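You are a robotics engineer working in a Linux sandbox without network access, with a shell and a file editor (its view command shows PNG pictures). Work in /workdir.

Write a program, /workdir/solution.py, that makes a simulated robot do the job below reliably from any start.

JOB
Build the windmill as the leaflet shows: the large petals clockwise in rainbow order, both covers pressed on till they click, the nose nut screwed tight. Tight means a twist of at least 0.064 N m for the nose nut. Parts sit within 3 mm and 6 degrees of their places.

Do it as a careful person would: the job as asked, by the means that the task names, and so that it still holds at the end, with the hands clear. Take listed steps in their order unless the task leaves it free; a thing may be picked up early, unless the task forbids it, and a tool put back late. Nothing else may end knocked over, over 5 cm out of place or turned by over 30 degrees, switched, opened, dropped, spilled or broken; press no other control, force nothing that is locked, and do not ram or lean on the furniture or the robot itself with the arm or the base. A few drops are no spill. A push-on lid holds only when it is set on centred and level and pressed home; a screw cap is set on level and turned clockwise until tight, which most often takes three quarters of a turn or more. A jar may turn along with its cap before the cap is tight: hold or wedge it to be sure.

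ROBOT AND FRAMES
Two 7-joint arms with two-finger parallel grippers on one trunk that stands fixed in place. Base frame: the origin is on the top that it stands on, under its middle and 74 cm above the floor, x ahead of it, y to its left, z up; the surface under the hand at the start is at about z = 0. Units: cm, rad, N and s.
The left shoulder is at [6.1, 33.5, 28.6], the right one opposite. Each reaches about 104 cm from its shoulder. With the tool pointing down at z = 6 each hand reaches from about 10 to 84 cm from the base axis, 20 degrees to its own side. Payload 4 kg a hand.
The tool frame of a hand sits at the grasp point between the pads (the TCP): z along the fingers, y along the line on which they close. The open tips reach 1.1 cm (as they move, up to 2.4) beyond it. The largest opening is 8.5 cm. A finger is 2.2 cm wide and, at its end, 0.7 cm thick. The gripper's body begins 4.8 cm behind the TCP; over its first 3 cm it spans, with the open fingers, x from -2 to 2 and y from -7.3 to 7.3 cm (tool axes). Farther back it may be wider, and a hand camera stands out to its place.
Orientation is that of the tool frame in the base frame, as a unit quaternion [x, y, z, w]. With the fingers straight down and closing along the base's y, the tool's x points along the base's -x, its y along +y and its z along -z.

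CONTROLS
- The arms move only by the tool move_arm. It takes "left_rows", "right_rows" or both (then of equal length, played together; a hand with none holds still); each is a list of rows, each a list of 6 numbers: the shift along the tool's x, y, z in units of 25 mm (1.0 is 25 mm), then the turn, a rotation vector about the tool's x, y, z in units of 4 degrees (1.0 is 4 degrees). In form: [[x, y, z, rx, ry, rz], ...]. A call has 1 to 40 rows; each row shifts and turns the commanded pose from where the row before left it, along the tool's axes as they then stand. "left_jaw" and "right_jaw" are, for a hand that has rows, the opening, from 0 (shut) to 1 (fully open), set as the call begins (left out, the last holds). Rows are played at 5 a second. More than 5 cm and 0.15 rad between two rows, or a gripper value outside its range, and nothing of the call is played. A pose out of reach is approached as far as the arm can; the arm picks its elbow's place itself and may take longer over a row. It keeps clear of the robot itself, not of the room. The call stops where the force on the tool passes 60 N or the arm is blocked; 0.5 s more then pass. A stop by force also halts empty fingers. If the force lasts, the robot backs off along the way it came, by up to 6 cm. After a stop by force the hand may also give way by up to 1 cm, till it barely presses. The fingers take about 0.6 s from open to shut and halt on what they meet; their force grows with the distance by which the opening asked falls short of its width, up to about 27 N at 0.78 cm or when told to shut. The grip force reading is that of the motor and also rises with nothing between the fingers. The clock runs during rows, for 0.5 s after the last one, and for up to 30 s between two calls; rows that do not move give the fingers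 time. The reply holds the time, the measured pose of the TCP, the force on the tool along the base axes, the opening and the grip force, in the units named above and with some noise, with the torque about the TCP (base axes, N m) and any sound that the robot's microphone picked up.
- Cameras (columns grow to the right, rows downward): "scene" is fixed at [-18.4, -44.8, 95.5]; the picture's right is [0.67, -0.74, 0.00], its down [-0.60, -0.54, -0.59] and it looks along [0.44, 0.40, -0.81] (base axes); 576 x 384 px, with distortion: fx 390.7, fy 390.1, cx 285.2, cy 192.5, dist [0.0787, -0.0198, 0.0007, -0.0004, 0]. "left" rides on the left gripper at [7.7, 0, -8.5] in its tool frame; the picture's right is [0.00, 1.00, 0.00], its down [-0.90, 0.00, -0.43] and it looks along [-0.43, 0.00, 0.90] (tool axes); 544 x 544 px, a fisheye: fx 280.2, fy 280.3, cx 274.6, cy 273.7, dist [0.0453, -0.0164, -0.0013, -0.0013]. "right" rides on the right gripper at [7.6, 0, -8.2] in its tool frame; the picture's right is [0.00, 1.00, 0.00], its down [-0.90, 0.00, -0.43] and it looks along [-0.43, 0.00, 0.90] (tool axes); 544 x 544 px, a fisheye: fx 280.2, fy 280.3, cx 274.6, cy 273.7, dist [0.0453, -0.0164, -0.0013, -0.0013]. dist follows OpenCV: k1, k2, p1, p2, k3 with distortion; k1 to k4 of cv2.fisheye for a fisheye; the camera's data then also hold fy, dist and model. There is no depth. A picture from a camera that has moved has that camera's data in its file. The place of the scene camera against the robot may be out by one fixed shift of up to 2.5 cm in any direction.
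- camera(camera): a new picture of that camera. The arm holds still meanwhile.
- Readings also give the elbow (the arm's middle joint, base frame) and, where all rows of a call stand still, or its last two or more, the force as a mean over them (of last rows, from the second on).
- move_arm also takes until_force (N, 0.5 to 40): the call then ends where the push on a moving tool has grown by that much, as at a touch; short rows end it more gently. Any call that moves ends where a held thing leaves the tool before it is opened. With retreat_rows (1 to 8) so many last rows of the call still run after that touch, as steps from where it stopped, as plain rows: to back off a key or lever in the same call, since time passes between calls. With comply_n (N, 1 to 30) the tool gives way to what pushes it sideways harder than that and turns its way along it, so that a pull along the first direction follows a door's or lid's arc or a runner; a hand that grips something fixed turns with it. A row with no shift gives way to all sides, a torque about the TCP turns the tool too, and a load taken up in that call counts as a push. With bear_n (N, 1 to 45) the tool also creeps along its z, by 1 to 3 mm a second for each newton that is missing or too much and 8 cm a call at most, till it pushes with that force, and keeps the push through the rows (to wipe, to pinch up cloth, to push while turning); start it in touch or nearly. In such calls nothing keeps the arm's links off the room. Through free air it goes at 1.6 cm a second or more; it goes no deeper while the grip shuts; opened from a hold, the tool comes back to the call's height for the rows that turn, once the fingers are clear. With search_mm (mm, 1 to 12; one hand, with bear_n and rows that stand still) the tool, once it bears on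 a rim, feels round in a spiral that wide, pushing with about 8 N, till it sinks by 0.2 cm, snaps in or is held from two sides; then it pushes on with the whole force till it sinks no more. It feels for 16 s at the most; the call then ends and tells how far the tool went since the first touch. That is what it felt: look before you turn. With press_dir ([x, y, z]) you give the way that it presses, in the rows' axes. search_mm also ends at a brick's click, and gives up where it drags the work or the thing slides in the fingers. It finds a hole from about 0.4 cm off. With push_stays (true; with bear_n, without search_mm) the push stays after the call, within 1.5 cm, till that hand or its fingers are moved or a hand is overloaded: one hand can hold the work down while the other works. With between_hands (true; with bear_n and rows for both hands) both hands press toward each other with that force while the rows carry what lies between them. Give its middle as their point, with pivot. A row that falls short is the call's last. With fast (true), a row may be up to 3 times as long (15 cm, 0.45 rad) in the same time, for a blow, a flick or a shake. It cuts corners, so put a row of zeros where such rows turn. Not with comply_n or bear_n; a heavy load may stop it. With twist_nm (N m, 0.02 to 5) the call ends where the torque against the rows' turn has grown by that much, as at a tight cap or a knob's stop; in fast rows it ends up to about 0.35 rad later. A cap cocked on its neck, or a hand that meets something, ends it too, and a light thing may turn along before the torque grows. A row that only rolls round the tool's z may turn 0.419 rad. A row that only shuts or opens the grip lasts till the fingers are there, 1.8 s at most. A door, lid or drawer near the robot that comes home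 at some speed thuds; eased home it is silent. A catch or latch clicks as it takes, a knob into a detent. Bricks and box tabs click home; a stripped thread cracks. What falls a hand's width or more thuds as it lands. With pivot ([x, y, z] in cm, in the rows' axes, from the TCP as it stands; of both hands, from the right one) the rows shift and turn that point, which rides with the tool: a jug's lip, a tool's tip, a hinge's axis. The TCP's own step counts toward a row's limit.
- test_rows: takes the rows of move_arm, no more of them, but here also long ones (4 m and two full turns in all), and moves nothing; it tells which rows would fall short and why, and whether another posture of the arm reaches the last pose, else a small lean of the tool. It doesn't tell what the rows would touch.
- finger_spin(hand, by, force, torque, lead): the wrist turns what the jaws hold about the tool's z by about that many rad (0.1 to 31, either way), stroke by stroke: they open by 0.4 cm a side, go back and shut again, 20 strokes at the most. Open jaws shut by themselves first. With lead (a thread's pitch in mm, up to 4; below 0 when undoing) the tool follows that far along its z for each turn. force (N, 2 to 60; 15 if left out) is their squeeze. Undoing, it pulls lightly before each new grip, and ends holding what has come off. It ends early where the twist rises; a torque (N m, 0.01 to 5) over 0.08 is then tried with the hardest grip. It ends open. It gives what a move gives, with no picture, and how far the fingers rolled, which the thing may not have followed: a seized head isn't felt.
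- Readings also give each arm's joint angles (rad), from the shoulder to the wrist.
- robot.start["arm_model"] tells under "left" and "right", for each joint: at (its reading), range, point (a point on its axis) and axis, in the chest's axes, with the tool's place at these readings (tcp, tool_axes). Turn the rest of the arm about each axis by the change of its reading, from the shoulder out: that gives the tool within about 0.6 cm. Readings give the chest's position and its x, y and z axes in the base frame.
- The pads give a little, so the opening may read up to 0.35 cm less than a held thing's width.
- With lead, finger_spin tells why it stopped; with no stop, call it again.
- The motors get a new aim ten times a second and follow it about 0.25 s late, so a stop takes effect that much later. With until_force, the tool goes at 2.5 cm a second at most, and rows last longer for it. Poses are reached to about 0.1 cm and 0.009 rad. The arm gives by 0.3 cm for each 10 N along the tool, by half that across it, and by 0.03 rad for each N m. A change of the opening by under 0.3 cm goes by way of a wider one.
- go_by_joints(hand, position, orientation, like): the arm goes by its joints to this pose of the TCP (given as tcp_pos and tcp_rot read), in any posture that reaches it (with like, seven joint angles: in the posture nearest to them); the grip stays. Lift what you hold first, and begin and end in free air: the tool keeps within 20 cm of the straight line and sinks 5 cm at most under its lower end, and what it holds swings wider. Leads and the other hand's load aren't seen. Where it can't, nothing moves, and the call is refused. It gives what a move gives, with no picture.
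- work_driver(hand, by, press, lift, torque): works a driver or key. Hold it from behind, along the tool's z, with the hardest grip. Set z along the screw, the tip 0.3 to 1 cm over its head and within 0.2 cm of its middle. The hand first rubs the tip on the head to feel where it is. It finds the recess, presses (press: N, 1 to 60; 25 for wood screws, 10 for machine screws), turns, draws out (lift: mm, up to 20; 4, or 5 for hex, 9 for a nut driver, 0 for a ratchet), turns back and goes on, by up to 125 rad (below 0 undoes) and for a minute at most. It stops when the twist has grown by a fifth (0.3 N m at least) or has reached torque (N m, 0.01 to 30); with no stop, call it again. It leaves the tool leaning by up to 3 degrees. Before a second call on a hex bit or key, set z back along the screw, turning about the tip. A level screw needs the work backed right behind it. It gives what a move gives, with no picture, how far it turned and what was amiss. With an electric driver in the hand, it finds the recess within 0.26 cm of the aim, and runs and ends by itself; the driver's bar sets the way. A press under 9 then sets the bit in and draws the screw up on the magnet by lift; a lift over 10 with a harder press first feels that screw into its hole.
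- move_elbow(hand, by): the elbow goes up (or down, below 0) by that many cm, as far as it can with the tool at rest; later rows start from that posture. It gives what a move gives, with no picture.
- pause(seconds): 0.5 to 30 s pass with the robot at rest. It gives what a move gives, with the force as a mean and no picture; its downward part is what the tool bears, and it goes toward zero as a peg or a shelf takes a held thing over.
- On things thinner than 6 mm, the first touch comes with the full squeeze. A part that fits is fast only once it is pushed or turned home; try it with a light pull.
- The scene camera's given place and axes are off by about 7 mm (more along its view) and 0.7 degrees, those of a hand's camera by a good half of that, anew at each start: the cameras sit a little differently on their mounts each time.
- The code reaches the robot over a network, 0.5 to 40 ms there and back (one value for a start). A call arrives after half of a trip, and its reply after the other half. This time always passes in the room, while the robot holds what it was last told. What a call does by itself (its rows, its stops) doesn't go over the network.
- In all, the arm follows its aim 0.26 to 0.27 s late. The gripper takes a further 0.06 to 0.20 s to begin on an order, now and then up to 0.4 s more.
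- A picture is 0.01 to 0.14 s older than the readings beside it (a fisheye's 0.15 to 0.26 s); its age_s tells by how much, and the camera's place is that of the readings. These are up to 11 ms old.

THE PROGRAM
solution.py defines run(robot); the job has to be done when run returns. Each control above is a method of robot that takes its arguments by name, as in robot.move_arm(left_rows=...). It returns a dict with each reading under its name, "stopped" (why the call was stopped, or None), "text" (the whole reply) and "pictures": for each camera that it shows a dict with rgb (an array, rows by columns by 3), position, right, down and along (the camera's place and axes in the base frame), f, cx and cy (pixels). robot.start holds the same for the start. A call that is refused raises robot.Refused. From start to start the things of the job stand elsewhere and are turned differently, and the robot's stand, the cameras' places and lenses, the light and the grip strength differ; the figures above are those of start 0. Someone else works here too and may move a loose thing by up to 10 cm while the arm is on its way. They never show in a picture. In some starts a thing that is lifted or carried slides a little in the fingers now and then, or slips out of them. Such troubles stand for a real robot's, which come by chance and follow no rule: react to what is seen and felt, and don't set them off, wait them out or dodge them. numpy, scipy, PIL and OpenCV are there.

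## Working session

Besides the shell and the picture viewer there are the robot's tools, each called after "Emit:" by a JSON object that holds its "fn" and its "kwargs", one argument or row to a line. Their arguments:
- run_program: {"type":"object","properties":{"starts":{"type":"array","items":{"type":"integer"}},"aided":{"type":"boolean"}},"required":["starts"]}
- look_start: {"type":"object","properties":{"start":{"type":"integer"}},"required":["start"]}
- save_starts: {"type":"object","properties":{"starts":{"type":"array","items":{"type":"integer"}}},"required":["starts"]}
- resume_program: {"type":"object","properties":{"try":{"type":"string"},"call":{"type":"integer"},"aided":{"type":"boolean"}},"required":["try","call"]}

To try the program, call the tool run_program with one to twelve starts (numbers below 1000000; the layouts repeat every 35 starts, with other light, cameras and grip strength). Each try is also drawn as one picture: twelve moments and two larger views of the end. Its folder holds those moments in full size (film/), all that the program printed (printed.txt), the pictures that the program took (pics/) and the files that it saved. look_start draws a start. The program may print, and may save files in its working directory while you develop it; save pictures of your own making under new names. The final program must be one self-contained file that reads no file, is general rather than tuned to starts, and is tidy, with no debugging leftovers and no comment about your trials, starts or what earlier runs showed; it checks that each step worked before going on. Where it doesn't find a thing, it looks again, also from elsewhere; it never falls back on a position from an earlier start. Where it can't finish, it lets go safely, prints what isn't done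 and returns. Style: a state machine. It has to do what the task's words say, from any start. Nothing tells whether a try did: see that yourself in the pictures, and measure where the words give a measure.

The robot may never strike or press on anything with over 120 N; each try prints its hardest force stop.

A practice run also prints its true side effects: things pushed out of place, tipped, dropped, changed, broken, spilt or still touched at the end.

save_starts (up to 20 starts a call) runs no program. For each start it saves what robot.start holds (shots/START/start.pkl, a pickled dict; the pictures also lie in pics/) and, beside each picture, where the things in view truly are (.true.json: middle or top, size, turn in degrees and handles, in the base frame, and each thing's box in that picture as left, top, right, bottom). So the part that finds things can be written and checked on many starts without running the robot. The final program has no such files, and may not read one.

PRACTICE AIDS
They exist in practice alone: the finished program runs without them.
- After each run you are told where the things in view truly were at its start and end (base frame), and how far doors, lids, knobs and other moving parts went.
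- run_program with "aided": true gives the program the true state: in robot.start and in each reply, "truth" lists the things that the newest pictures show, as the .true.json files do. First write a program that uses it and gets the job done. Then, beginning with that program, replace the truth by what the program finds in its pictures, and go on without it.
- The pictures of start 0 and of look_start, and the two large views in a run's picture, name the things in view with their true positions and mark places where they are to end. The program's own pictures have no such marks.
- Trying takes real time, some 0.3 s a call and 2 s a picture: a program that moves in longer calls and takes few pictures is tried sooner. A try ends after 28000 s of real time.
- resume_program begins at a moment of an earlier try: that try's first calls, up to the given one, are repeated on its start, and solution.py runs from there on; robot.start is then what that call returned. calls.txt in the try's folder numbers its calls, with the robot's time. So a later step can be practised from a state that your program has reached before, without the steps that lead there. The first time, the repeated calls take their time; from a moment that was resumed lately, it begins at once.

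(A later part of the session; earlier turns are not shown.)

```bash
cd /workdir && cat src/f_find.py src/g_bench.py
```

```text
# ----------------------------------------------------------------------------------------------
# Finding the things on the table
# ----------------------------------------------------------------------------------------------

SURE, LIKELY, DOUBTFUL = 0.55, 0.42, 0.3
LYING = 0.9


def share(views, points, colours):
    """For each row of points, the share of those in sight that show one of the colours."""
    hits = seen = 0
    for view in views:
        pixels = view.pixels(points)
        shown = ~lookup(view.blind, pixels)
        hits = hits + (shown & np.isin(lookup(view.colours, pixels), colours)).sum(-1)
        seen = seen + shown.sum(-1)
    return hits / np.maximum(seen, points.shape[-2] / 2)


def placed(poses, points):
    return points @ np.swapaxes(poses[:, :3, :3], 1, 2) + poses[:, None, :3, 3]


def around(place, span, turns):
    steps = np.linspace(-span, span, 9)
    return np.array([place @ shift(x, y) @ turn(Z * rad(a)) for x in steps for y in steps for a in turns])


def patches(mask):
    """The middles and sizes of a mask's patches."""
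    stats, centres = cv2.connectedComponentsWithStats(mask.astype(np.uint8))[2:]
    return zip(centres[1:], stats[1:, cv2.CC_STAT_AREA])


def find_cradle(views):
    """The cradle is a dark plate under the stick's green block."""
    plate = box(np.arange(4.5, 16.5), (-2.7, -2.1, 2.1, 2.7), [0.58])
    beside = box(np.arange(-2, 17, 2), (-4.3, 4.3), [0])
    block = box((-0.8, 0.6, 1.2, 1.9), (-0.8, 0.8), [AXLE_FOOT])

    def scores(poses):
        return (share(views, placed(poses, plate), BROWN) + share(views, placed(poses, block), GREEN)
                - share(views, placed(poses, beside), BROWN))

    spots = []
    for view in views:
        for pixel, size in patches(grown(grown((view.colours == GREEN) & ~view.blind, -1), 1)):
            spot, right, down = view.on_level(pixel + np.array([[0, 0], [1, 0], [0, 1]]), AXLE_FOOT)
            if view.rays(pixel)[2] < -0.4 and 2 < size * length(np.cross(right - spot, down - spot)) < 16:
                spots.append(spot)
    if not spots:
        return None
    poses = np.array([shift(*s[:2]) @ turn(Z * rad(a)) @ shift(-0.55) for s in spots for a in range(0, 360, 6)])
    poses = around(poses[scores(poses).argmax()], 1.2, (-3, -1.5, 0, 1.5, 3))
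    marks = scores(poses)
    if marks.max() < 1.1:
        return None
    return refine(Thing("cradle", CRADLE, None, poses[marks.argmax()]), views, slack=STANDING)


def find_leaflet(views, cradle):
    """The leaflet stands behind the cradle, to the left: it is where the wood ends."""
    foot = np.r_[box([-9.65], np.arange(-21, 22, 3), [0]), box(np.arange(-8, 0, 1.5), (-21, 21), [0])]
    out = np.where(foot[:, :1] < -9, -X, np.sign(foot[:, 1:2]) * Y)
    place = cradle.pose @ shift(30, 29)
    for span in (8, 2.4, 0.8):
        poses = around(place, span, np.linspace(-span, span, 5) * 1.5)
        outside, inside = (share(views, placed(poses, foot + k * span * out), (WOOD, BROWN)) for k in (0.3, -0.3))
        place = poses[(outside - inside).argmax()]
    return refine(Thing("leaflet", LEAFLET, None, place), views, slack=STANDING)


def find_racks(views, cradle):
    """The three low racks stand beside the cradle."""
    racks = []
    for shape, place in ((LARGE_RACK, shift(-0.5, 19)), (LARGE_RACK, shift(-0.5, -19)),
                         (SMALL_RACK, shift(14.5, -17) @ turn(Z * np.pi / 2))):
        poses = around(cradle.pose @ place, 1.6, (-2, 0, 2))
        marks = share(views, placed(poses, shape.skin[0]), BROWN)
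        racks.append(refine(Thing("rack", shape, BROWN, poses[marks.argmax()]), views, slack=STANDING))
    return racks


class Table:
    """What the views show together at one level above the table, cell by cell."""

    CELL = 0.4

    def __init__(self, views, low, high, level, screens):
        self.low, self.level, self.screens = np.asarray(low)[:2], level, screens
        counts = ((np.asarray(high)[:2] - self.low) / self.CELL).astype(int)
        cells = self.spot(np.stack(np.meshgrid(*map(np.arange, counts)), -1))
        self.votes = np.zeros(cells.shape[:2] + (len(COLOURS),))
        for view in views:
            pixels, sight = view.pixels(cells), view.eye - cells
            weight = ~lookup(view.blind | view.covered(screens), pixels) * unit(sight)[..., 2] ** 2 / length(sight)
            self.votes += weight[..., None] * np.eye(len(COLOURS))[lookup(view.colours, pixels)]
        self.votes /= self.votes.sum(-1, keepdims=True) + 0.002

    def spot(self, cell):
        return np.concatenate([self.low + cell * self.CELL, np.full_like(cell[..., :1], self.level, float)], -1)

    def spots(self, thing, known):
        """Where a patch of about the right size has the thing's colour and belongs to nothing known."""
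        taken = np.zeros(self.votes.shape[:2], bool)
        for other in known:
            if other.colour in (*AKIN.get(thing.colour, ()), thing.colour, None):
                cells = np.round((other.cloud[:, :2] - self.low) / self.CELL).astype(int)
                cells = cells[((cells >= 0) & (cells < taken.shape[::-1])).all(1)]
                taken[cells[:, 1], cells[:, 0]] = True
        votes = self.votes[..., thing.colour] + (thing.colour == WHITE) * self.votes[..., BLACK]
        area = length(thing.shape.skin[1]).sum() / 4
        return [self.spot(middle) for middle, size in patches((votes > 0.4) & ~grown(taken, 1))
                if 0.12 < size * self.CELL ** 2 / area < 4]


def clearest(views, spot, known, count):
    """The views that show a spot best, from different sides."""
    around_it = spot + circle(2.0, 0, 8)
    marks = np.array([(~lookup(v.blind | v.covered(known), v.pixels(around_it))).mean() ** 2
                      * unit(v.eye - spot)[2] ** 0.5 / length(v.eye - spot) for v in views])
    sights, chosen = np.array([unit(v.eye - spot) for v in views]), []
    while len(chosen) < count and marks.max() > 0.002:
        chosen.append(views[marks.argmax()])
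        marks *= np.clip(length(sights - sights[marks.argmax()]) / 0.35, 0, 1)
    return chosen


def neighbours(spot, things, reach):
    return [t for t in things if length(t.middle - spot) < t.shape.radius + reach]


def fill(thing, views, others):
    """The share of the thing's outline that shows its colour, and how many pixels were looked at."""
    own = whole = 0
    for view in views:
        shown = view.silhouette(thing.shape, thing.pose, -1) & ~view.blind
        matching = view.showing(thing.colour)
        own += (shown & matching).sum()
        whole += (shown & (matching | ~view.covered(others))).sum()
    return own / max(whole, 1), whole


def likeness(thing, views, others):
    """From 0 to 1, how well the views bear the thing out, by its edges and by its colour."""
    edges, count = support(thing, views, others)
    return edges * fill(thing, views, others)[0] * min(count / 25, 1)


def is_outlined(thing, views, others):
    """Whether the views show the thing's edges, whatever its colour: in the shade, white takes on the wood's."""
    return support(Thing(thing.name, thing.shape, None, thing.pose), views, others)[0] > 0.45


def overlaps(thing, others):
    skin = apply(thing.pose, thing.shape.skin[0])
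    return any((other.distances(skin) < 0.1).mean() > 0.3 for other in others)


def silhouette_score(thing, spot, views, screens):
    """A function that tells for many poses near a spot how well they cover what has the thing's colour."""
    windows = []
    for view in views:
        evidence = np.where(view.showing(thing.colour), 1.0, np.where(view.colours == WOOD, -1.0, -0.6))
        evidence[view.blind | view.covered(screens)] = -0.05
        windows.append(Window(view, evidence.astype(np.float32), spot, 1.5 * thing.shape.radius + 2))
    return lambda poses: sum(window.scores(thing.shape, poses) for window in windows)


def search(thing, spot, views, known, upright):
    """The poses near a spot that explain the views best, as (likeness, pose)."""
    shape, random, raised = thing.shape, np.random.default_rng(3), spot[2] > LYING
    covering = silhouette_score(thing, spot, views, [k for k in known if k.colour == thing.colour])

    def score(poses):
        return covering(poses) * (1 if raised else 1 - 0.02 * lowest_point(shape, poses))

    def settle(poses, ceiling=2.6):
        if upright:
            return np.array([shift(*p[:2, 3]) for p in poses])
        lowest = lowest_point(shape, poses)
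        poses[:, 2, 3] += np.clip(lowest, 0, AXLE_TOP if raised else ceiling) - lowest
        return poses

    turns = np.array([(turn(Z * rad(a)) @ rest)[:3, :3] for rest in shape.rests for a in range(0, 360, 12)])
    any_turns = Rotation.random(1200, random).as_matrix()
    turns = turns[:1].repeat(200, 0) if upright else np.r_[turns.repeat(6, 0), any_turns]
    poses = np.array([pose(spot - r @ shape.middle, r) for r in turns])
    poses[:, :3, 3] += random.normal(size=(len(poses), 3)) * (0.2 + 0.1 * shape.radius)
    rounds = [(120, 10, 1), (60, 15, 1), (40, 20, 0.6), (25, 25, 0.4), (20, 25, 0.2)]
    poses = climb(shape, settle(poses, 0), score, settle, rounds[3:] if upright else rounds)
    near = neighbours(spot, known, shape.radius + 8)
    if fill(thing.at(poses[0]), views, near)[0] < 0.6:
        return []
    variants = [poses[0] @ turn(Z * a) for a in shape.phases] + [poses[0] @ flip for flip in shape.lookalikes]
    if not upright:
        variants += poses[1:3]
    fits = [refine(thing.at(p), views, near, STANDING if upright else FREE) for p in variants]
    return [(likeness(fit, views, near), fit.pose) for fit in fits if not overlaps(fit, near)]


def find(thing, table, views, known):
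    """The pose in which the thing lies at a level, or None. On the table, round things are first tried upright."""
    found = []
    for upright in (False,) if thing.shape.blades or table.level > LYING else (True, False):
        handicap = 0.1 if found else 0.0
        for spot in table.spots(thing, known):
            chosen = clearest(views, spot, table.screens, 3)
            if len(chosen) > 1:
                found += [(mark - handicap, place) for mark, place in search(thing, spot, chosen, known, upright)]
        found = sorted((pair for pair in found if pair[0] > LIKELY), key=lambda pair: -pair[0])
        if found and found[0][0] > SURE:
            break
    return found[0][1] if found else None


def find_in_hand(load, pads, views, others):
    """A held thing that has slid or swung between the pads."""
    steps, swings = np.linspace(-1.2, 1.2, 9), np.linspace(-0.9, 0.9, 13)
    poses = np.array([shift(x, 0, z) @ turn(Y * a) for x in steps for z in steps for a in swings])
    poses = pads @ poses @ inverse(pads) @ load.pose
    screens = [t for t in others if t.colour in (None, load.colour)]
    best = poses[np.argsort(-silhouette_score(load, load.middle, views, screens)(poses))[:4]]
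    fits = [refine(load.at(p), views, others, SLIPPED, pads) for p in (load.pose, *best)]
    return max(fits, key=lambda fit: likeness(fit, views, others))


# ----------------------------------------------------------------------------------------------
# What is known of the work: which parts lie where, which are built in, and where the rest belong
# ----------------------------------------------------------------------------------------------

RAINBOW = {"red": RED, "orange": ORANGE, "yellow": YELLOW, "green": GREEN, "blue": BLUE, "purple": PURPLE}
LEVELS = {COLLAR: AXLE_FOOT, LARGE_HUB: 4.0, LARGE_COVER: 7.53, SMALL_HUB: 9.06, SMALL_COVER: 12.6, NUT: 14.3}
HUBS = {LARGE_PETAL: LARGE_HUB, SMALL_PETAL: SMALL_HUB}
SPINS = [turn(Z * rad(a)) for a in range(0, 360, 15)]
TABLE_LOW, TABLE_HIGH = np.array([-41, -61, 0]), np.array([41.5, 63, 0])


def kit():
    """The parts, in the leaflet's order."""
    return [Thing("collar", COLLAR, BLACK), Thing("large hub", LARGE_HUB, WHITE),
            *(Thing(f"{name} petal", LARGE_PETAL, colour) for name, colour in RAINBOW.items()),
            Thing("large cover", LARGE_COVER, YELLOW), Thing("small hub", SMALL_HUB, TEAL),
            *(Thing(f"small petal {k}", SMALL_PETAL, WHITE) for k in (1, 2, 3)),
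            Thing("small cover", SMALL_COVER, BLUE), Thing("nose nut", NUT, RED)]


class Bench:
    """A part has no pose while it is lost or in a hand."""

    def __init__(self):
        self.parts, self.built = kit(), []
        self.sockets, self.last_seen = {}, {}
        self.sightings = collections.defaultdict(list)
        self.axle = self.leaflet = None
        self.stands = [Thing("mast", MAST, None, np.eye(4))]
        self.stands += [Thing("plinth", PLINTH, None, shift(6, y)) for y in (33, -33)]
        self.fixtures = []

    @property
    def foot(self):
        return self.axle.pose[:3, 3]

    @property
    def loose(self):
        return [p for p in self.parts if p not in self.built and p.pose is not None]

    @property
    def lost(self):
        return [p for p in self.parts if p.pose is None]

    @property
    def waiting(self):
        return [p for p in self.parts if p not in self.built]

    def others(self, part=None):
        return self.stands + self.fixtures + [p for p in self.parts if p.pose is not None and p is not part]

    def near(self, part, reach=12):
        return neighbours(part.middle, self.others(part), part.shape.radius + reach)

    def hub_of(self, petal):
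        return next(p for p in self.parts if p.shape is HUBS[petal.shape])

    def petals_of(self, hub):
        return [p for p in self.built if HUBS.get(p.shape) is hub.shape]

    def free_sockets(self, petal):
        """The sockets that a petal may go in. Clockwise from above, their numbers fall."""
        hub = self.hub_of(petal)
        taken = [self.sockets[p] for p in self.petals_of(hub)]
        if petal.shape is LARGE_PETAL and taken:
            order = list(RAINBOW.values())
            return [(taken[0] + order.index(self.petals_of(hub)[0].colour) - order.index(petal.colour)) % 6]
        return [k for k in range(len(SOCKETS[hub.shape])) if k not in taken]

    def seats(self, part):
        """The poses in which a part may end."""
        if part.shape in HUBS:
            hub = self.hub_of(part)
            return [hub.pose @ SOCKETS[hub.shape][k] for k in self.free_sockets(part)]
        return [shift(*self.foot[:2], LEVELS[part.shape]) @ spin for spin in SPINS]

    def off_seat(self, part):
        """The seat that a part is nearest to, with its distance from it sideways and upward, and its lean."""
        seat = min(self.seats(part), key=lambda s: sum(gap(s, part.pose)))
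        away = (part.pose - seat)[:3, 3]
        lean = gap(seat, part.pose)[1] if part.shape.blades else tilt_of(part.pose)
        return seat, length(away[:2]), away[2], lean

    def build_in(self, part, seat):
        if part.shape in HUBS:
            hub = self.hub_of(part)
            self.sockets[part] = int(np.argmin([gap(hub.pose @ s, seat)[0] for s in SOCKETS[hub.shape]]))
        part.pose = seat
        self.built.append(part)

    def lose(self, part, spot=None):
        self.last_seen[part] = part.middle if spot is None else spot
        part.pose = None
        if part in self.built:
            self.built.remove(part)

    def calibrate(self, cradle, views):
        """Places the fixed things, and with them the cameras on their mounts."""
        cradle = refine(cradle, views, slack=STANDING)
        self.axle, self.leaflet = Thing("axle", AXLE, None, cradle.pose), find_leaflet(views, cradle)
        self.fixtures = [cradle, self.axle, self.leaflet, *find_racks(views, cradle)]
        for reach in (5, 4, 3, 2, 1.6):
            adjust_mounts(self.fixtures, [STANDING] * len(self.fixtures), views, reach)

    def find_in_seat(self, part, views):
        """Looks whether a lost part has ended where it belongs."""
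        fits = [refine(part.at(seat), views, self.others(), FREE / 3) for seat in self.seats(part)[:8]]
        marks = [likeness(fit, views, self.others()) for fit in fits]
        note("in seat?", np.round(marks, 2))  #D
        if max(marks) > LIKELY:
            self.place(part, fits[np.argmax(marks)].pose)

    def find_parts(self, views):
        """Looks for the lost parts all over the table, then on the windmill: coloured ones first, big before small."""
        screens, span = [self.leaflet] + self.stands, np.array([16, 16, 0])
        regions = [(TABLE_LOW, TABLE_HIGH, LYING, screens + self.built)]
        regions += [(-span, span, level, screens) for level in (4, 7, 10, 13, 16)]
        for low, high, level, hiding in regions:
            table = Table(views, self.foot + low, self.foot + high, level, hiding) if self.lost else None
            for part in sorted(self.lost, key=lambda p: (p.colour in (WHITE, BLACK), -p.shape.radius)):
                self.place(part, find(part, table, views, self.others(part)))
                for view in views if part.pose is not None else ():
                    self.remember(part, view, [])

    def place(self, part, where):
        if part.shape is COLLAR and where is not None and where[2, 2] < 0:
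            where = where @ pose(2 * COLLAR.middle) @ turn(X * np.pi)
        part.pose, self.sightings[part] = where, []

    def remember(self, part, view, screens):
        """Keeps the few best views of a part where it lies. Tells whether this one speaks against its place."""
        whole = view.silhouette(part.shape, part.pose, -1).sum()
        others = self.others(part) + screens
        matching, shown = fill(part, [view], others)
        framed = view.camera.inside(view.pixels(apply(part.pose, part.shape.corners))).all()
        if not framed or shown < max(0.6 * whole, 40):
            return False
        if matching > 0.8:
            self.sightings[part] = clearest(self.sightings[part] + [view], part.middle, [], 4)
        return matching < (0.35 if part.colour == WHITE else 0.55) and not is_outlined(part, [view], others)

    def notice(self, view, screens):
        """Gives up the loose parts that the view does not show where they were."""
        for part in self.loose:
            if length(part.middle - view.eye) < 45 and self.remember(part, view, screens):
                self.lose(part)

    def confirm(self, part, views):
        """Corrects a loose part's pose by views from near by, or gives it up if they do not show it there."""
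        others = self.near(part)
        if not part.shape.blades and tilt_of(part.pose) < 0.02 and part.pose[2, 3] < 0.05:
            seen = refine(part, views, others, STANDING)
        else:
            close = refine(part, views, others)
            firm = refine(close, views + [v for v in self.sightings[part] if v not in views], others)
            seen = firm if likeness(firm, views, others) > likeness(close, views, others) - 0.12 else close
        note("confirm", "%.2f" % likeness(seen, views, others), support(seen, views, others)[1], "%.2f" % support(Thing("", part.shape, None, seen.pose), views, others)[0], untwist(inverse(part.pose) @ seen.pose).round(2))  #D
        shown = likeness(seen, views, others) > DOUBTFUL or is_outlined(seen, views, others)
        if shown and gap(seen.pose, part.pose)[0] < 0.6:
            part.pose = seen.pose
        else:
            self.lose(part)

    def follow_hub(self, hub, views, screens):
        """Finds how far a hub has turned on the axle, and its petals with it."""
        petals, count = self.petals_of(hub), len(SOCKETS[hub.shape])
        others = self.near(hub) + screens
        fits = [refine(hub, views, others, SPINNING)]
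        if likeness(fits[0], views, others) < SURE:
            yaws = np.arange(-np.pi / count, np.pi / count, rad(8))
            fits += [refine(hub.at(hub.pose @ turn(Z * yaw)), views, others, SPINNING) for yaw in yaws]
        marks = [likeness(fit, views, others) for fit in fits]
        if max(marks) < DOUBTFUL:
            note("hub not seen", np.round(max(marks), 2))  #D
            return
        yaws = yaw_of(fits[np.argmax(marks)].pose) - yaw_of(hub.pose) + 2 * np.pi / count * np.arange(count)
        changes = [hub.pose @ turn(Z * yaw) @ inverse(hub.pose) for yaw in yaws]
        fills = np.array([sum(fill(p.at(change @ p.pose), views, screens)[0] for p in petals) for change in changes])
        change = changes[np.argmax(fills + 0.25 * len(petals) * (np.arange(count) == 0))]
        note("hub", np.round(max(marks), 2), np.round(yaw_of(change), 3), fills.round(1))  #D
        for thing in [hub] + petals:
            thing.pose = change @ thing.pose

    def is_seated(self, part, views, tolerance):
        """Whether the views show a part in its seat; None if they show too little of it."""
        others = self.near(part)
        seen = refine(part, views, others, FREE / 3)
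        away = (seen.pose - part.pose)[:3, 3]
        note("seated?", part.name, "%.2f" % likeness(seen, views, others), support(seen, views, others)[1], away.round(2), untwist(inverse(part.pose) @ seen.pose)[3:].round(2))  #D
        if support(seen, views, others)[1] < 25:
            return None
        return likeness(seen, views, others) > DOUBTFUL and length(away[:2]) < 0.45 and away[2] < tolerance
```

```bash
cd /workdir && cat src/h_chain.py src/i_arm.py
```

```text
# ----------------------------------------------------------------------------------------------
# The arms: kinematics, room to move, paths
# ----------------------------------------------------------------------------------------------

UPPER_ARM, FOREARM, HAND_LENGTH = 42.08, 31.43, 30.95
JOINT_MAX = np.array([3.05, 2.19, 3.05, 2.53, 3.05, 2.04, 3.05])
JOINT_MIN = np.array([-3.05, -2.19, -3.05, 0.25, -3.05, -2.04, -3.05])
HALF_TURN = np.diag([-1.0, -1.0, 1.0])
HAND_BALLS = np.array([[0, 0, -26, 5], [0, 0, -21, 4.8], [0, 0, -16, 4.8], [0, 0, -11, 4.4], [0, 0, -6.5, 3.2],
                       [0, 4.8, -7, 2.7], [0, -4.8, -7, 2.7], [0, 4.8, -4, 2.7], [0, -4.8, -4, 2.7],
                       [8, 0, -9.8, 2.4], [-4, 0, -10, 2.8], [5.6, 2.5, -15.5, 2.8], [5.6, -2.5, -15.5, 2.8]])
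ARM_RADII = np.array([5, 5, 5, 5, 6.2, 5, 4.8, 4.8, 4.8, 5.4])


def about(axis, angle):
    """Rotation matrices about y (axis 1) or z (axis 2), for an array of angles."""
    i, j = (axis + 1) % 3, (axis + 2) % 3
    out = np.zeros(np.shape(angle) + (3, 3))
    out[..., axis, axis] = 1
    out[..., i, i] = out[..., j, j] = np.cos(angle)
    out[..., j, i] = np.sin(angle)
    out[..., i, j] = -np.sin(angle)
    return out


def joint_margin(q):
    return np.minimum(JOINT_MAX - q, q - JOINT_MIN).min(-1)


class Chain:
    """The kinematics of one arm. All methods but follow take arrays of postures or poses."""

    def __init__(self, side):
        self.sign = 1 if side == "left" else -1
        self.shoulder = np.array([6.0, 33.0 * self.sign, 28.58])
        self.senses = np.array([-self.sign, 1, self.sign, 1, self.sign, 1, self.sign])

    def forward(self, q):
        """The tool's pose, the elbow, the wrist and the joints' axes."""
        angles = np.asarray(q) * self.senses
        frames = list(itertools.accumulate((about(2 - k % 2, angles[..., k]) for k in range(7)), np.matmul))
        aside = -0.64 * self.sign * frames[2][..., 1]
        elbow = self.shoulder + 1.18 * self.sign * frames[0][..., 1] + UPPER_ARM * frames[1][..., 2] + aside
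        wrist = elbow + aside + FOREARM * frames[3][..., 2]
        tool = np.zeros(angles.shape[:-1] + (4, 4))
        tool[..., :3, :3] = frames[6] @ HALF_TURN
        tool[..., :3, 3] = wrist + HAND_LENGTH * frames[5][..., 2]
        tool[..., 3, 3] = 1
        axes = np.stack([frames[k][..., 2 - k % 2] * self.senses[k] for k in range(7)], -2)
        return tool, elbow, wrist, axes

    def backward(self, tool, swivel, wrist_flip):
        """The postures that reach a pose, with the elbow swung out of the upright plane by the swivel."""
        centre = tool[..., :3, 3] - HAND_LENGTH * tool[..., :3, 2]
        shoulder, wrist = self.shoulder, centre
        for _ in range(3):
            span, along = length(wrist - shoulder), unit(wrist - shoulder)
            bend = np.arccos(np.clip((span ** 2 - UPPER_ARM ** 2 - FOREARM ** 2) / (2 * UPPER_ARM * FOREARM), -1, 1))
            rise = np.arctan2(FOREARM * np.sin(bend), UPPER_ARM + FOREARM * np.cos(bend))[..., None]
            level = unit(np.cross(Z, along))
            out = np.cross(along, level) * np.cos(swivel)[..., None] + level * np.sin(swivel)[..., None]
            upper, hinge = along * np.cos(rise) + out * np.sin(rise), np.cross(out, along)
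            ahead = np.where(np.cross(upper, hinge)[..., 2] < 0, -1, 1)
            first = np.arctan2(ahead * upper[..., 1], ahead * upper[..., 0])
            across = about(2, first)[..., 1]
            shoulder, wrist = self.shoulder + 1.18 * self.sign * across, centre + 1.28 * self.sign * hinge
        third = np.arctan2((np.cross(across, hinge) * upper).sum(-1), (across * hinge).sum(-1))
        forearm = np.stack([np.cross(hinge, upper), hinge, upper], -1) @ about(1, bend)
        m = np.swapaxes(forearm, -1, -2) @ tool[..., :3, :3] @ HALF_TURN
        angles = (first, ahead * np.arccos(np.clip(upper[..., 2], -1, 1)), third, bend,
                  np.arctan2(wrist_flip * m[..., 1, 2], wrist_flip * m[..., 0, 2]),
                  wrist_flip * np.arccos(np.clip(m[..., 2, 2], -1, 1)),
                  np.arctan2(wrist_flip * m[..., 2, 1], -wrist_flip * m[..., 2, 0]))
        return np.stack(np.broadcast_arrays(*angles), -1) * self.senses

    def follow(self, q, goal):
        """The postures on the tool's straight way to a goal, each the least change from the last."""
        trail = [np.asarray(q, float)]
        for target in between(self.forward(q)[0], goal, 1.5, 0.08) + [goal]:
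            tool, elbow, wrist, axes = self.forward(trail[-1])
            levers = tool[:3, 3] - np.array([self.shoulder] * 2 + [elbow] * 2 + [wrist] * 3)
            jacobian = np.r_[np.cross(axes, levers).T / 30, axes.T]
            error = np.r_[(target - tool)[:3, 3] / 30, turn_vector(target @ inverse(tool))]
            trail.append(trail[-1] + jacobian.T @ np.linalg.solve(jacobian @ jacobian.T + 1e-4 * np.eye(6), error))
        return np.array(trail)

    def balls(self, q, on_hand):
        """Centres and radii of balls that cover the arm, with the given ones (in the tool frame) at the end."""
        tool, elbow, wrist, _ = self.forward(q)
        arm = [self.shoulder + (elbow - self.shoulder) * k for k in (0.3, 0.48, 0.65, 0.83, 1)]
        arm += [elbow + (wrist - elbow) * k for k in (0.2, 0.4, 0.6, 0.8, 1)]
        hand = on_hand[:, :3] @ np.swapaxes(tool[..., :3, :3], -1, -2) + tool[..., None, :3, 3]
        return np.concatenate([np.stack(arm, -2), hand], -2), np.r_[ARM_RADII, on_hand[:, 3]]


def between(start, goal, step, angle):
    """Evenly spaced poses on the straight way from one pose to another, the goal included."""
    spin = turn_vector(inverse(start) @ goal)
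    way = goal[:3, 3] - start[:3, 3]
    n = max(1, math.ceil(max(length(way) / step, length(spin) / angle)))
    return [moved(start @ turn(spin * k / n), way * k / n) for k in range(1, n + 1)]


def to_box(points, low, high):
    return length(np.maximum(np.maximum(low - points, points - high), 0))


def to_post(points, foot, top):
    return to_box(points, np.r_[foot[:2], 0], np.r_[foot[:2], top])


class Room:
    """What the arms keep away from. The walls are known by their distance from the cradle."""

    LEFT_WALL, FAR_WALL = 64.5, 43.0

    def __init__(self):
        self.axle = None
        self.leaflet = None
        self.rotor_top = 0.0

    def to_walls(self, points):
        if self.axle is None:
            return np.minimum(41 - points[..., 1], 68 - points[..., 0])
        return np.minimum(self.axle[1] + self.LEFT_WALL - points[..., 1], self.axle[0] + self.FAR_WALL - points[..., 0])

    def to_leaflet(self, points):
        if self.leaflet is not None:
            return LEAFLET.distances(apply(inverse(self.leaflet), points))
        if self.axle is None:
            return to_box(points, (47, -99, 0), (99, 99, 27))
        return to_box(points, self.axle + [18, 3, 0], self.axle + [45, 58, 27])

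    def to_mast(self, points):
        """The mast counts as a wall from its place backward, so that no arm reaches round behind it."""
        foot = np.minimum(to_post(points, np.zeros(2), 1) - 5.2, to_box(points, (-12, -3.5, 0), (7.2, 3.5, 10)))
        return np.minimum(foot, to_box(points, (-99, 0, 0), (-2, 0, 120)) - 2.5)

    def to_table_edge(self, points):
        return np.minimum(points - self.axle - TABLE_LOW, self.axle + TABLE_HIGH - points)[..., :2].min(-1)

    def to_windmill(self, points):
        if self.axle is None:
            return points[..., 2] - 17
        aside = length(points[..., :2] - self.axle[:2])
        rotor = np.hypot(np.maximum(aside - 13.5, 0), np.maximum(points[..., 2] - self.rotor_top, 0))
        return np.minimum(to_post(points, self.axle, 16) - 1.3, rotor)

    def to_furniture(self, points):
        return np.minimum(np.minimum(self.to_walls(points), self.to_leaflet(points)), self.to_mast(points))


class Trouble(Exception):
    """A step did not go as planned."""


class Refusal(Trouble):
    """The robot turned a call down."""


ABOVE_PARTS = 5.5
EMPTY = 0.07
STILL = [0.0] * 6
PARKED = np.array([0, -0.3, 0, 1.0, 0, 1.2, np.pi / 2])
UPWARD = np.array([0, 2, 0, 0.6, 0, 0, 0])
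SWIVELS, WRIST_FLIPS = (a.ravel() for a in np.meshgrid(np.radians(np.arange(-75, 76, 12.5)), [1, -1]))


class Arm:
    """One arm with its gripper and camera. load is the thing that it holds, placed in the tool frame."""

    def __init__(self, robot, side, room):
        self.robot, self.side, self.room = robot, side, room
        self.chain, self.camera = Chain(side), Camera(robot.start, side)
        self.other = self.load = self.grip = None
        self.heard, self.random = "", np.random.default_rng(2)
        self.read(robot.start)

    def read(self, reply):
        self.tool, self.q = tool_pose(reply, self.side), np.array(reply[self.side + "_joint angles"])
        self.opening = reply[self.side + "_gripper_width"]
        self.force = np.array(reply[self.side + "_contact_force"])

    def call(self, control, **arguments):
        try:
            reply = getattr(self.robot, control)(**arguments)
        except self.robot.Refused as refusal:
            raise Refusal(refusal) from None
        self.read(reply)
        self.other.read(reply)
        self.heard += reply.get("heard") or ""
        if self.has_dropped or self.other.has_dropped:
            raise Trouble("it has slipped out of the fingers")
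        return reply

    @property
    def has_dropped(self):
        """Whether the fingers that should hold the load have shut on nothing, or on the axle."""
        if self.load is None:
            return False
        at_axle = to_post(self.tool[:3, 3], self.room.axle, AXLE_TOP) < 2.5
        return self.opening < (max(self.grip.width - 0.9, EMPTY) if at_axle else EMPTY)

    @property
    def carried(self):
        return self.load.at(self.tool @ self.load.pose)

    @property
    def gripper(self):
        return Thing("gripper", gripper_in_view(self.opening), None, self.tool)

    def supposing(self, **changes):
        """A stand-in for planning, with some of the arm's state changed."""
        stand_in = copy.copy(self)
        vars(stand_in).update(changes)
        return stand_in

    @property
    def alone(self):
        """A stand-in that plans as if the other arm were parked."""
        return self.supposing(other=self.other.supposing(q=PARKED, load=None))

    def look(self):
        readings = self.call("pause", seconds=0.5)
        return View({**readings, "pictures": self.robot.camera(camera=self.side)["pictures"]}, self.camera)

    # Room to move

    def hand_balls(self):
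        tip, half = finger_reach(min(self.opening, FULL_OPENING)), self.opening / 2 + 0.6
        balls = [HAND_BALLS, [[0, side * half, tip - back, 1.7] for side in (-1, 1) for back in (1.1, 3)]]
        if self.load:
            points = self.load.cloud
            cells = np.unique(np.floor(points / 2.5), axis=0, return_inverse=True)[1].ravel()
            for cell in (points[cells == k] for k in range(cells.max() + 1)):
                balls.append([[*cell.mean(0), length(cell - cell.mean(0)).max()]])
        return np.concatenate(balls)

    def clearance(self, q, hand=None):
        """The least distance to anything, for each posture.

        Without hand balls the gripper is at work, and is only kept from the robot's shoulders and its own arm."""
        centres, radii = self.chain.balls(q, HAND_BALLS if hand is None else hand)
        on_hand, on_gripper = len(ARM_RADII), len(ARM_RADII) + 3
        theirs, their_radii = self.other.chain.balls(self.other.q, self.other.hand_balls())
        apart = (cdist(centres.reshape(-1, 3), theirs) - their_radii - 1.5).min(1).reshape(centres.shape[:-1])
        floor = centres[..., 2] - (3.0 if hand is None else ABOVE_PARTS)
        near = np.min([self.room.to_furniture(centres), self.room.to_windmill(centres), floor, apart], 0)
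        if hand is None:
            near[..., on_gripper:] = np.inf
        elif self.load:
            near[..., -1] = np.minimum(near[..., -1], self.room.to_table_edge(centres[..., -1, :]) + radii[-1])
        near = np.minimum(near, to_post(centres, self.other.chain.shoulder, 30) - 6.5)
        near[..., 5:] = np.minimum(near[..., 5:], to_post(centres[..., 5:, :], self.chain.shoulder, 30) - 6.5)
        own = length(centres[..., on_hand:, None, :] - centres[..., None, :4, :]).min(-1) - 6
        near[..., on_hand:] = np.minimum(near[..., on_hand:], own)
        return (near - radii).min(-1)

    def postures(self, tools, hand=None):
        """For each pose, all postures that were tried, and the strain of each (infinite where it is no good)."""
        q = self.chain.backward(np.asarray(tools)[:, None], SWIVELS, WRIST_FLIPS)
        margin = joint_margin(q)
        good = margin > 0.07
        clear = self.clearance(q[good], hand)
        strain = np.full(margin.shape, np.inf)
        strain[good] = np.where(clear > 0, 0.3 * np.maximum(3 - clear, 0), np.inf)
        strain += 0.6 * np.abs(SWIVELS) + 5 * np.maximum(0.35 - margin, 0) + 3 * np.maximum(0.4 - np.abs(q[..., 5]), 0)
        return q, strain + 0.5 * (WRIST_FLIPS < 0)

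    def effort(self, q):
        return 0.35 * np.abs(q - self.q).max(-1) + 0.1 * np.abs(q - self.q).sum(-1)

    def route(self, goal):
        """Postures between which the joints can run straight from here to the goal, or None."""
        hand, ends = self.hand_balls(), np.array([self.q, goal])
        at_ends = self.clearance(ends, hand)

        def free(a, b):
            line = np.linspace(a, b, int(np.abs(b - a).max() / 0.05) + 3, axis=-2)
            from_ends = np.abs(line[..., None, :] - ends).max(-1)
            needed = np.minimum((at_ends - 0.3 + 6 * from_ends).min(-1), 1.5 - 0.1 * attempt)
            return (self.clearance(line, hand) > needed).all(-1)

        def shortened(way):
            if len(way) == 1:
                return []
            k = next(k for k in range(len(way) - 1, 0, -1) if k == 1 or free(way[0], way[k]))
            return [way[k]] + shortened(way[k:])

        random, trees = self.random, ([[self.q]], [[goal]])
        for attempt in range(13):
            tips = [np.array([branch[-1] for branch in tree]) for tree in trees]
            detours = [np.array([np.abs(np.diff(b, axis=0)).max(1).sum() for b in tree]) for tree in trees]
            lengths = 1.5 * cdist(*tips, "chebyshev") + detours[0][:, None] + detours[1]
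            for i, j in zip(*np.unravel_index(np.argsort(lengths, axis=None)[:40], lengths.shape)):
                if free(tips[0][i], tips[1][j]):
                    return shortened(trees[0][i] + trees[1][j][::-1])
            vias = self.q + (goal - self.q) * np.clip(random.uniform(-0.3, 1.3, (50, 1)), 0, 1)
            vias += 0.1 * min(attempt + 1, 8) * (random.normal(size=vias.shape) - np.outer(random.random(50), UPWARD))
            vias = vias[(joint_margin(vias) > 0.07) & (self.clearance(vias, hand) > 1.5)]
            for tree, tip, detour in zip(trees, tips, detours) if len(vias) else ():
                near = (cdist(vias, tip, "chebyshev") + 0.5 * detour).argmin(1)
                tree += [tree[k] + [via] for via, k, good in zip(vias, near, free(tip[near], vias)) if good]
        return None

    # Moves

    def travel(self, route):
        for q in route:
            self._swing(self.q, q)

    def go(self, goal):
        route = self.route(goal)
        if not route:
            raise Trouble(f"the {self.side} arm has no free way")
        self.travel(route)

    def _swing(self, start, goal):
        """Goes by the joints, in stretches that keep the tool near its straight way and that the robot accepts."""
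        tools = self.chain.forward(np.linspace(start, goal, 15))[0]
        way, span = tools[:, :3, 3], np.abs(goal - start).max()
        stray = length(way - np.linspace(way[0], way[-1], 15)).max()
        direct = stray < 13 and way[:, 2].min() > min(way[0, 2], way[-1, 2]) - 3 and span < 2.8
        if direct and self._jump(goal):
            return
        if span > 0.3:
            self._swing(start, (start + goal) / 2)
            self._swing((start + goal) / 2, goal)
        elif self.glide(*tools[7::7])["stopped"]:
            raise Trouble(f"the {self.side} arm was stopped on its way")

    def _jump(self, goal):
        target = self.chain.forward(goal)[0]
        for _ in range(3):
            try:
                reply = self.call("go_by_joints", hand=self.side, position=target[:3, 3].tolist(), like=goal.tolist(),
                                  orientation=Rotation.from_matrix(target[:3, :3]).as_quat().tolist())
            except Refusal:
                note("refused", self.side, self.q, goal)  #D
                return False
            if reply["stopped"] and "left the tool" not in reply["stopped"]:
                raise Trouble(f"the {self.side} arm was stopped: {reply['stopped']}")
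            if gap(self.tool, target)[0] < 1.0:
                return True
        raise Trouble(f"the {self.side} arm did not arrive")

    def go_to_one_of(self, tools, costs):
        """Goes to the pose that is best by its cost and by the arm's ease; tells whether there was one."""
        q, strain = self.postures(tools, self.hand_balls())
        total = strain + self.effort(q) + np.asarray(costs)[:, None]
        for k in np.argsort(total, axis=None)[:8]:
            route = np.isfinite(total.flat[k]) and self.route(q.reshape(-1, 7)[k])
            if route:
                self.travel(route)
                return True
        return False

    def park(self):
        goal = np.r_[PARKED[:6], np.clip(self.q[6], -2.5, 2.5)]
        if np.abs(self.q - goal).max() > 0.25:
            self.go(goal)

    def glide(self, *goals, step=1.5, opening=None, **limits):
        """Moves the tool straight through the goals, from where it is measured to be."""
        poses = [self.tool]
        for goal in goals:
            poses += between(poses[-1], goal, step, 0.06 * step)
        rows = [(untwist(inverse(a) @ b) / np.repeat([2.5, rad(4)], 3)).tolist() for a, b in zip(poses, poses[1:])]
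        for k in range(0, len(rows), 40):
            reply = self.play(rows[k:k + 40], opening, **limits)
            if reply["stopped"]:
                break
        return reply

    def settle(self, goal, **limits):
        """Glides to a pose slowly, and makes up for what it fell short."""
        for _ in range(4):
            reply = self.glide(goal, step=0.4, **limits)
            distance, angle = gap(self.tool, goal)
            if reply["stopped"] or distance < 0.06 and angle < 0.012:
                break

    def lower(self, by, force, step=0.15):
        """Goes straight down; tells whether it met something."""
        return bool(self.glide(moved(self.tool, -by * Z), step=step, until_force=force)["stopped"])

    def ease(self):
        """Goes up till the hand no longer presses."""
        for _ in range(10):
            if self.force[2] < 3.5:
                break
            row = np.r_[self.tool[2, :3] * min(self.force[2] / 25, 0.6) / 2.5, 0, 0, 0]
            self.play([row.tolist()] + [STILL] * 2)

    def rub(self):
        """Makes two small circles while pressing lightly."""
        ring = [moved(self.tool, point) for point in circle(0.15, -0.35, 8)]
        self.glide(*ring, *ring[::-1], moved(self.tool, -0.35 * Z))
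        self.ease()

    def _straight(self, direction, most):
        """The postures, 1 cm apart, through which the arm has room to take the tool in a direction."""
        trail, floor = [self.q], min(self.clearance(self.q), 0) - 0.5
        for far in range(1, most + 1):
            q = self.chain.follow(trail[-1], moved(self.tool, far * direction))[-1]
            if joint_margin(q) < 0.03 or self.clearance(q) < floor:
                break
            trail.append(q)
        return np.array(trail)

    def back_off(self, by):
        far = len(self._straight(backward(self.tool, 1), by)) - 1
        if far:
            self.glide(self.tool @ shift(z=-far))

    def rise(self, least=0):
        """Goes straight up until the hand is in free air, or as near to that as it can get."""
        clear = self.clearance(self._straight(Z, 20), self.hand_balls())
        height = max(np.argmax(clear >= min(0.5, clear.max() - 0.2)), min(least, len(clear) - 1))
        goal = moved(self.tool, height * Z)
        if height and self.glide(moved(self.tool, min(height, 2) * Z), until_force=15)["stopped"]:
            raise Trouble(f"the {self.side} hand is held back")
        if height > 2:
            self.glide(goal)

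    def play(self, rows, opening=None, **limits):
        jaw = {} if opening is None else {self.side + "_jaw": float(np.clip(opening / FULL_OPENING, 0, 1))}
        return self.call("move_arm", **{self.side + "_rows": rows}, **jaw, **limits)

    def set_opening(self, opening):
        return self.play([STILL] * 3, opening)


def backward(tool, distance):
    return -distance * tool[:3, 2]


def looking(arm, spot, distance, yaw, lean):
    """The tool pose from which the camera has a spot a little above the middle of its picture."""
    axes = turn(Z * yaw) @ turn(-Y * lean) @ DOWN
    sight = np.array([-math.sin(rad(14)), 0, math.cos(rad(14))])
    return moved(axes, spot - apply(axes, arm.camera.mount[:3, 3] + distance * sight))


def look_at(arm, spot, distance, side=None, lean=0.0):
    """Takes a picture of a spot from as near the wished side and distance as the arm can get.

    The side is an angle; at zero the camera looks back toward the arm's shoulder."""
    back = math.atan2(*(arm.chain.shoulder - spot)[1::-1]) + (side or 0)
    choices = list(itertools.product(np.radians(np.arange(-180, 180, 15)), (-0.25, 0, 0.25), (1, 1.25, 1.6)))
    tools = [looking(arm, spot, distance * far, back + yaw, lean + more) for yaw, more, far in choices]
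    costs = [(0 if side is None else 2 * abs(yaw)) + 2.5 * abs(more) + 3 * (far - 1) for yaw, more, far in choices]
    return arm.look() if arm.go_to_one_of(tools, costs) else None
```

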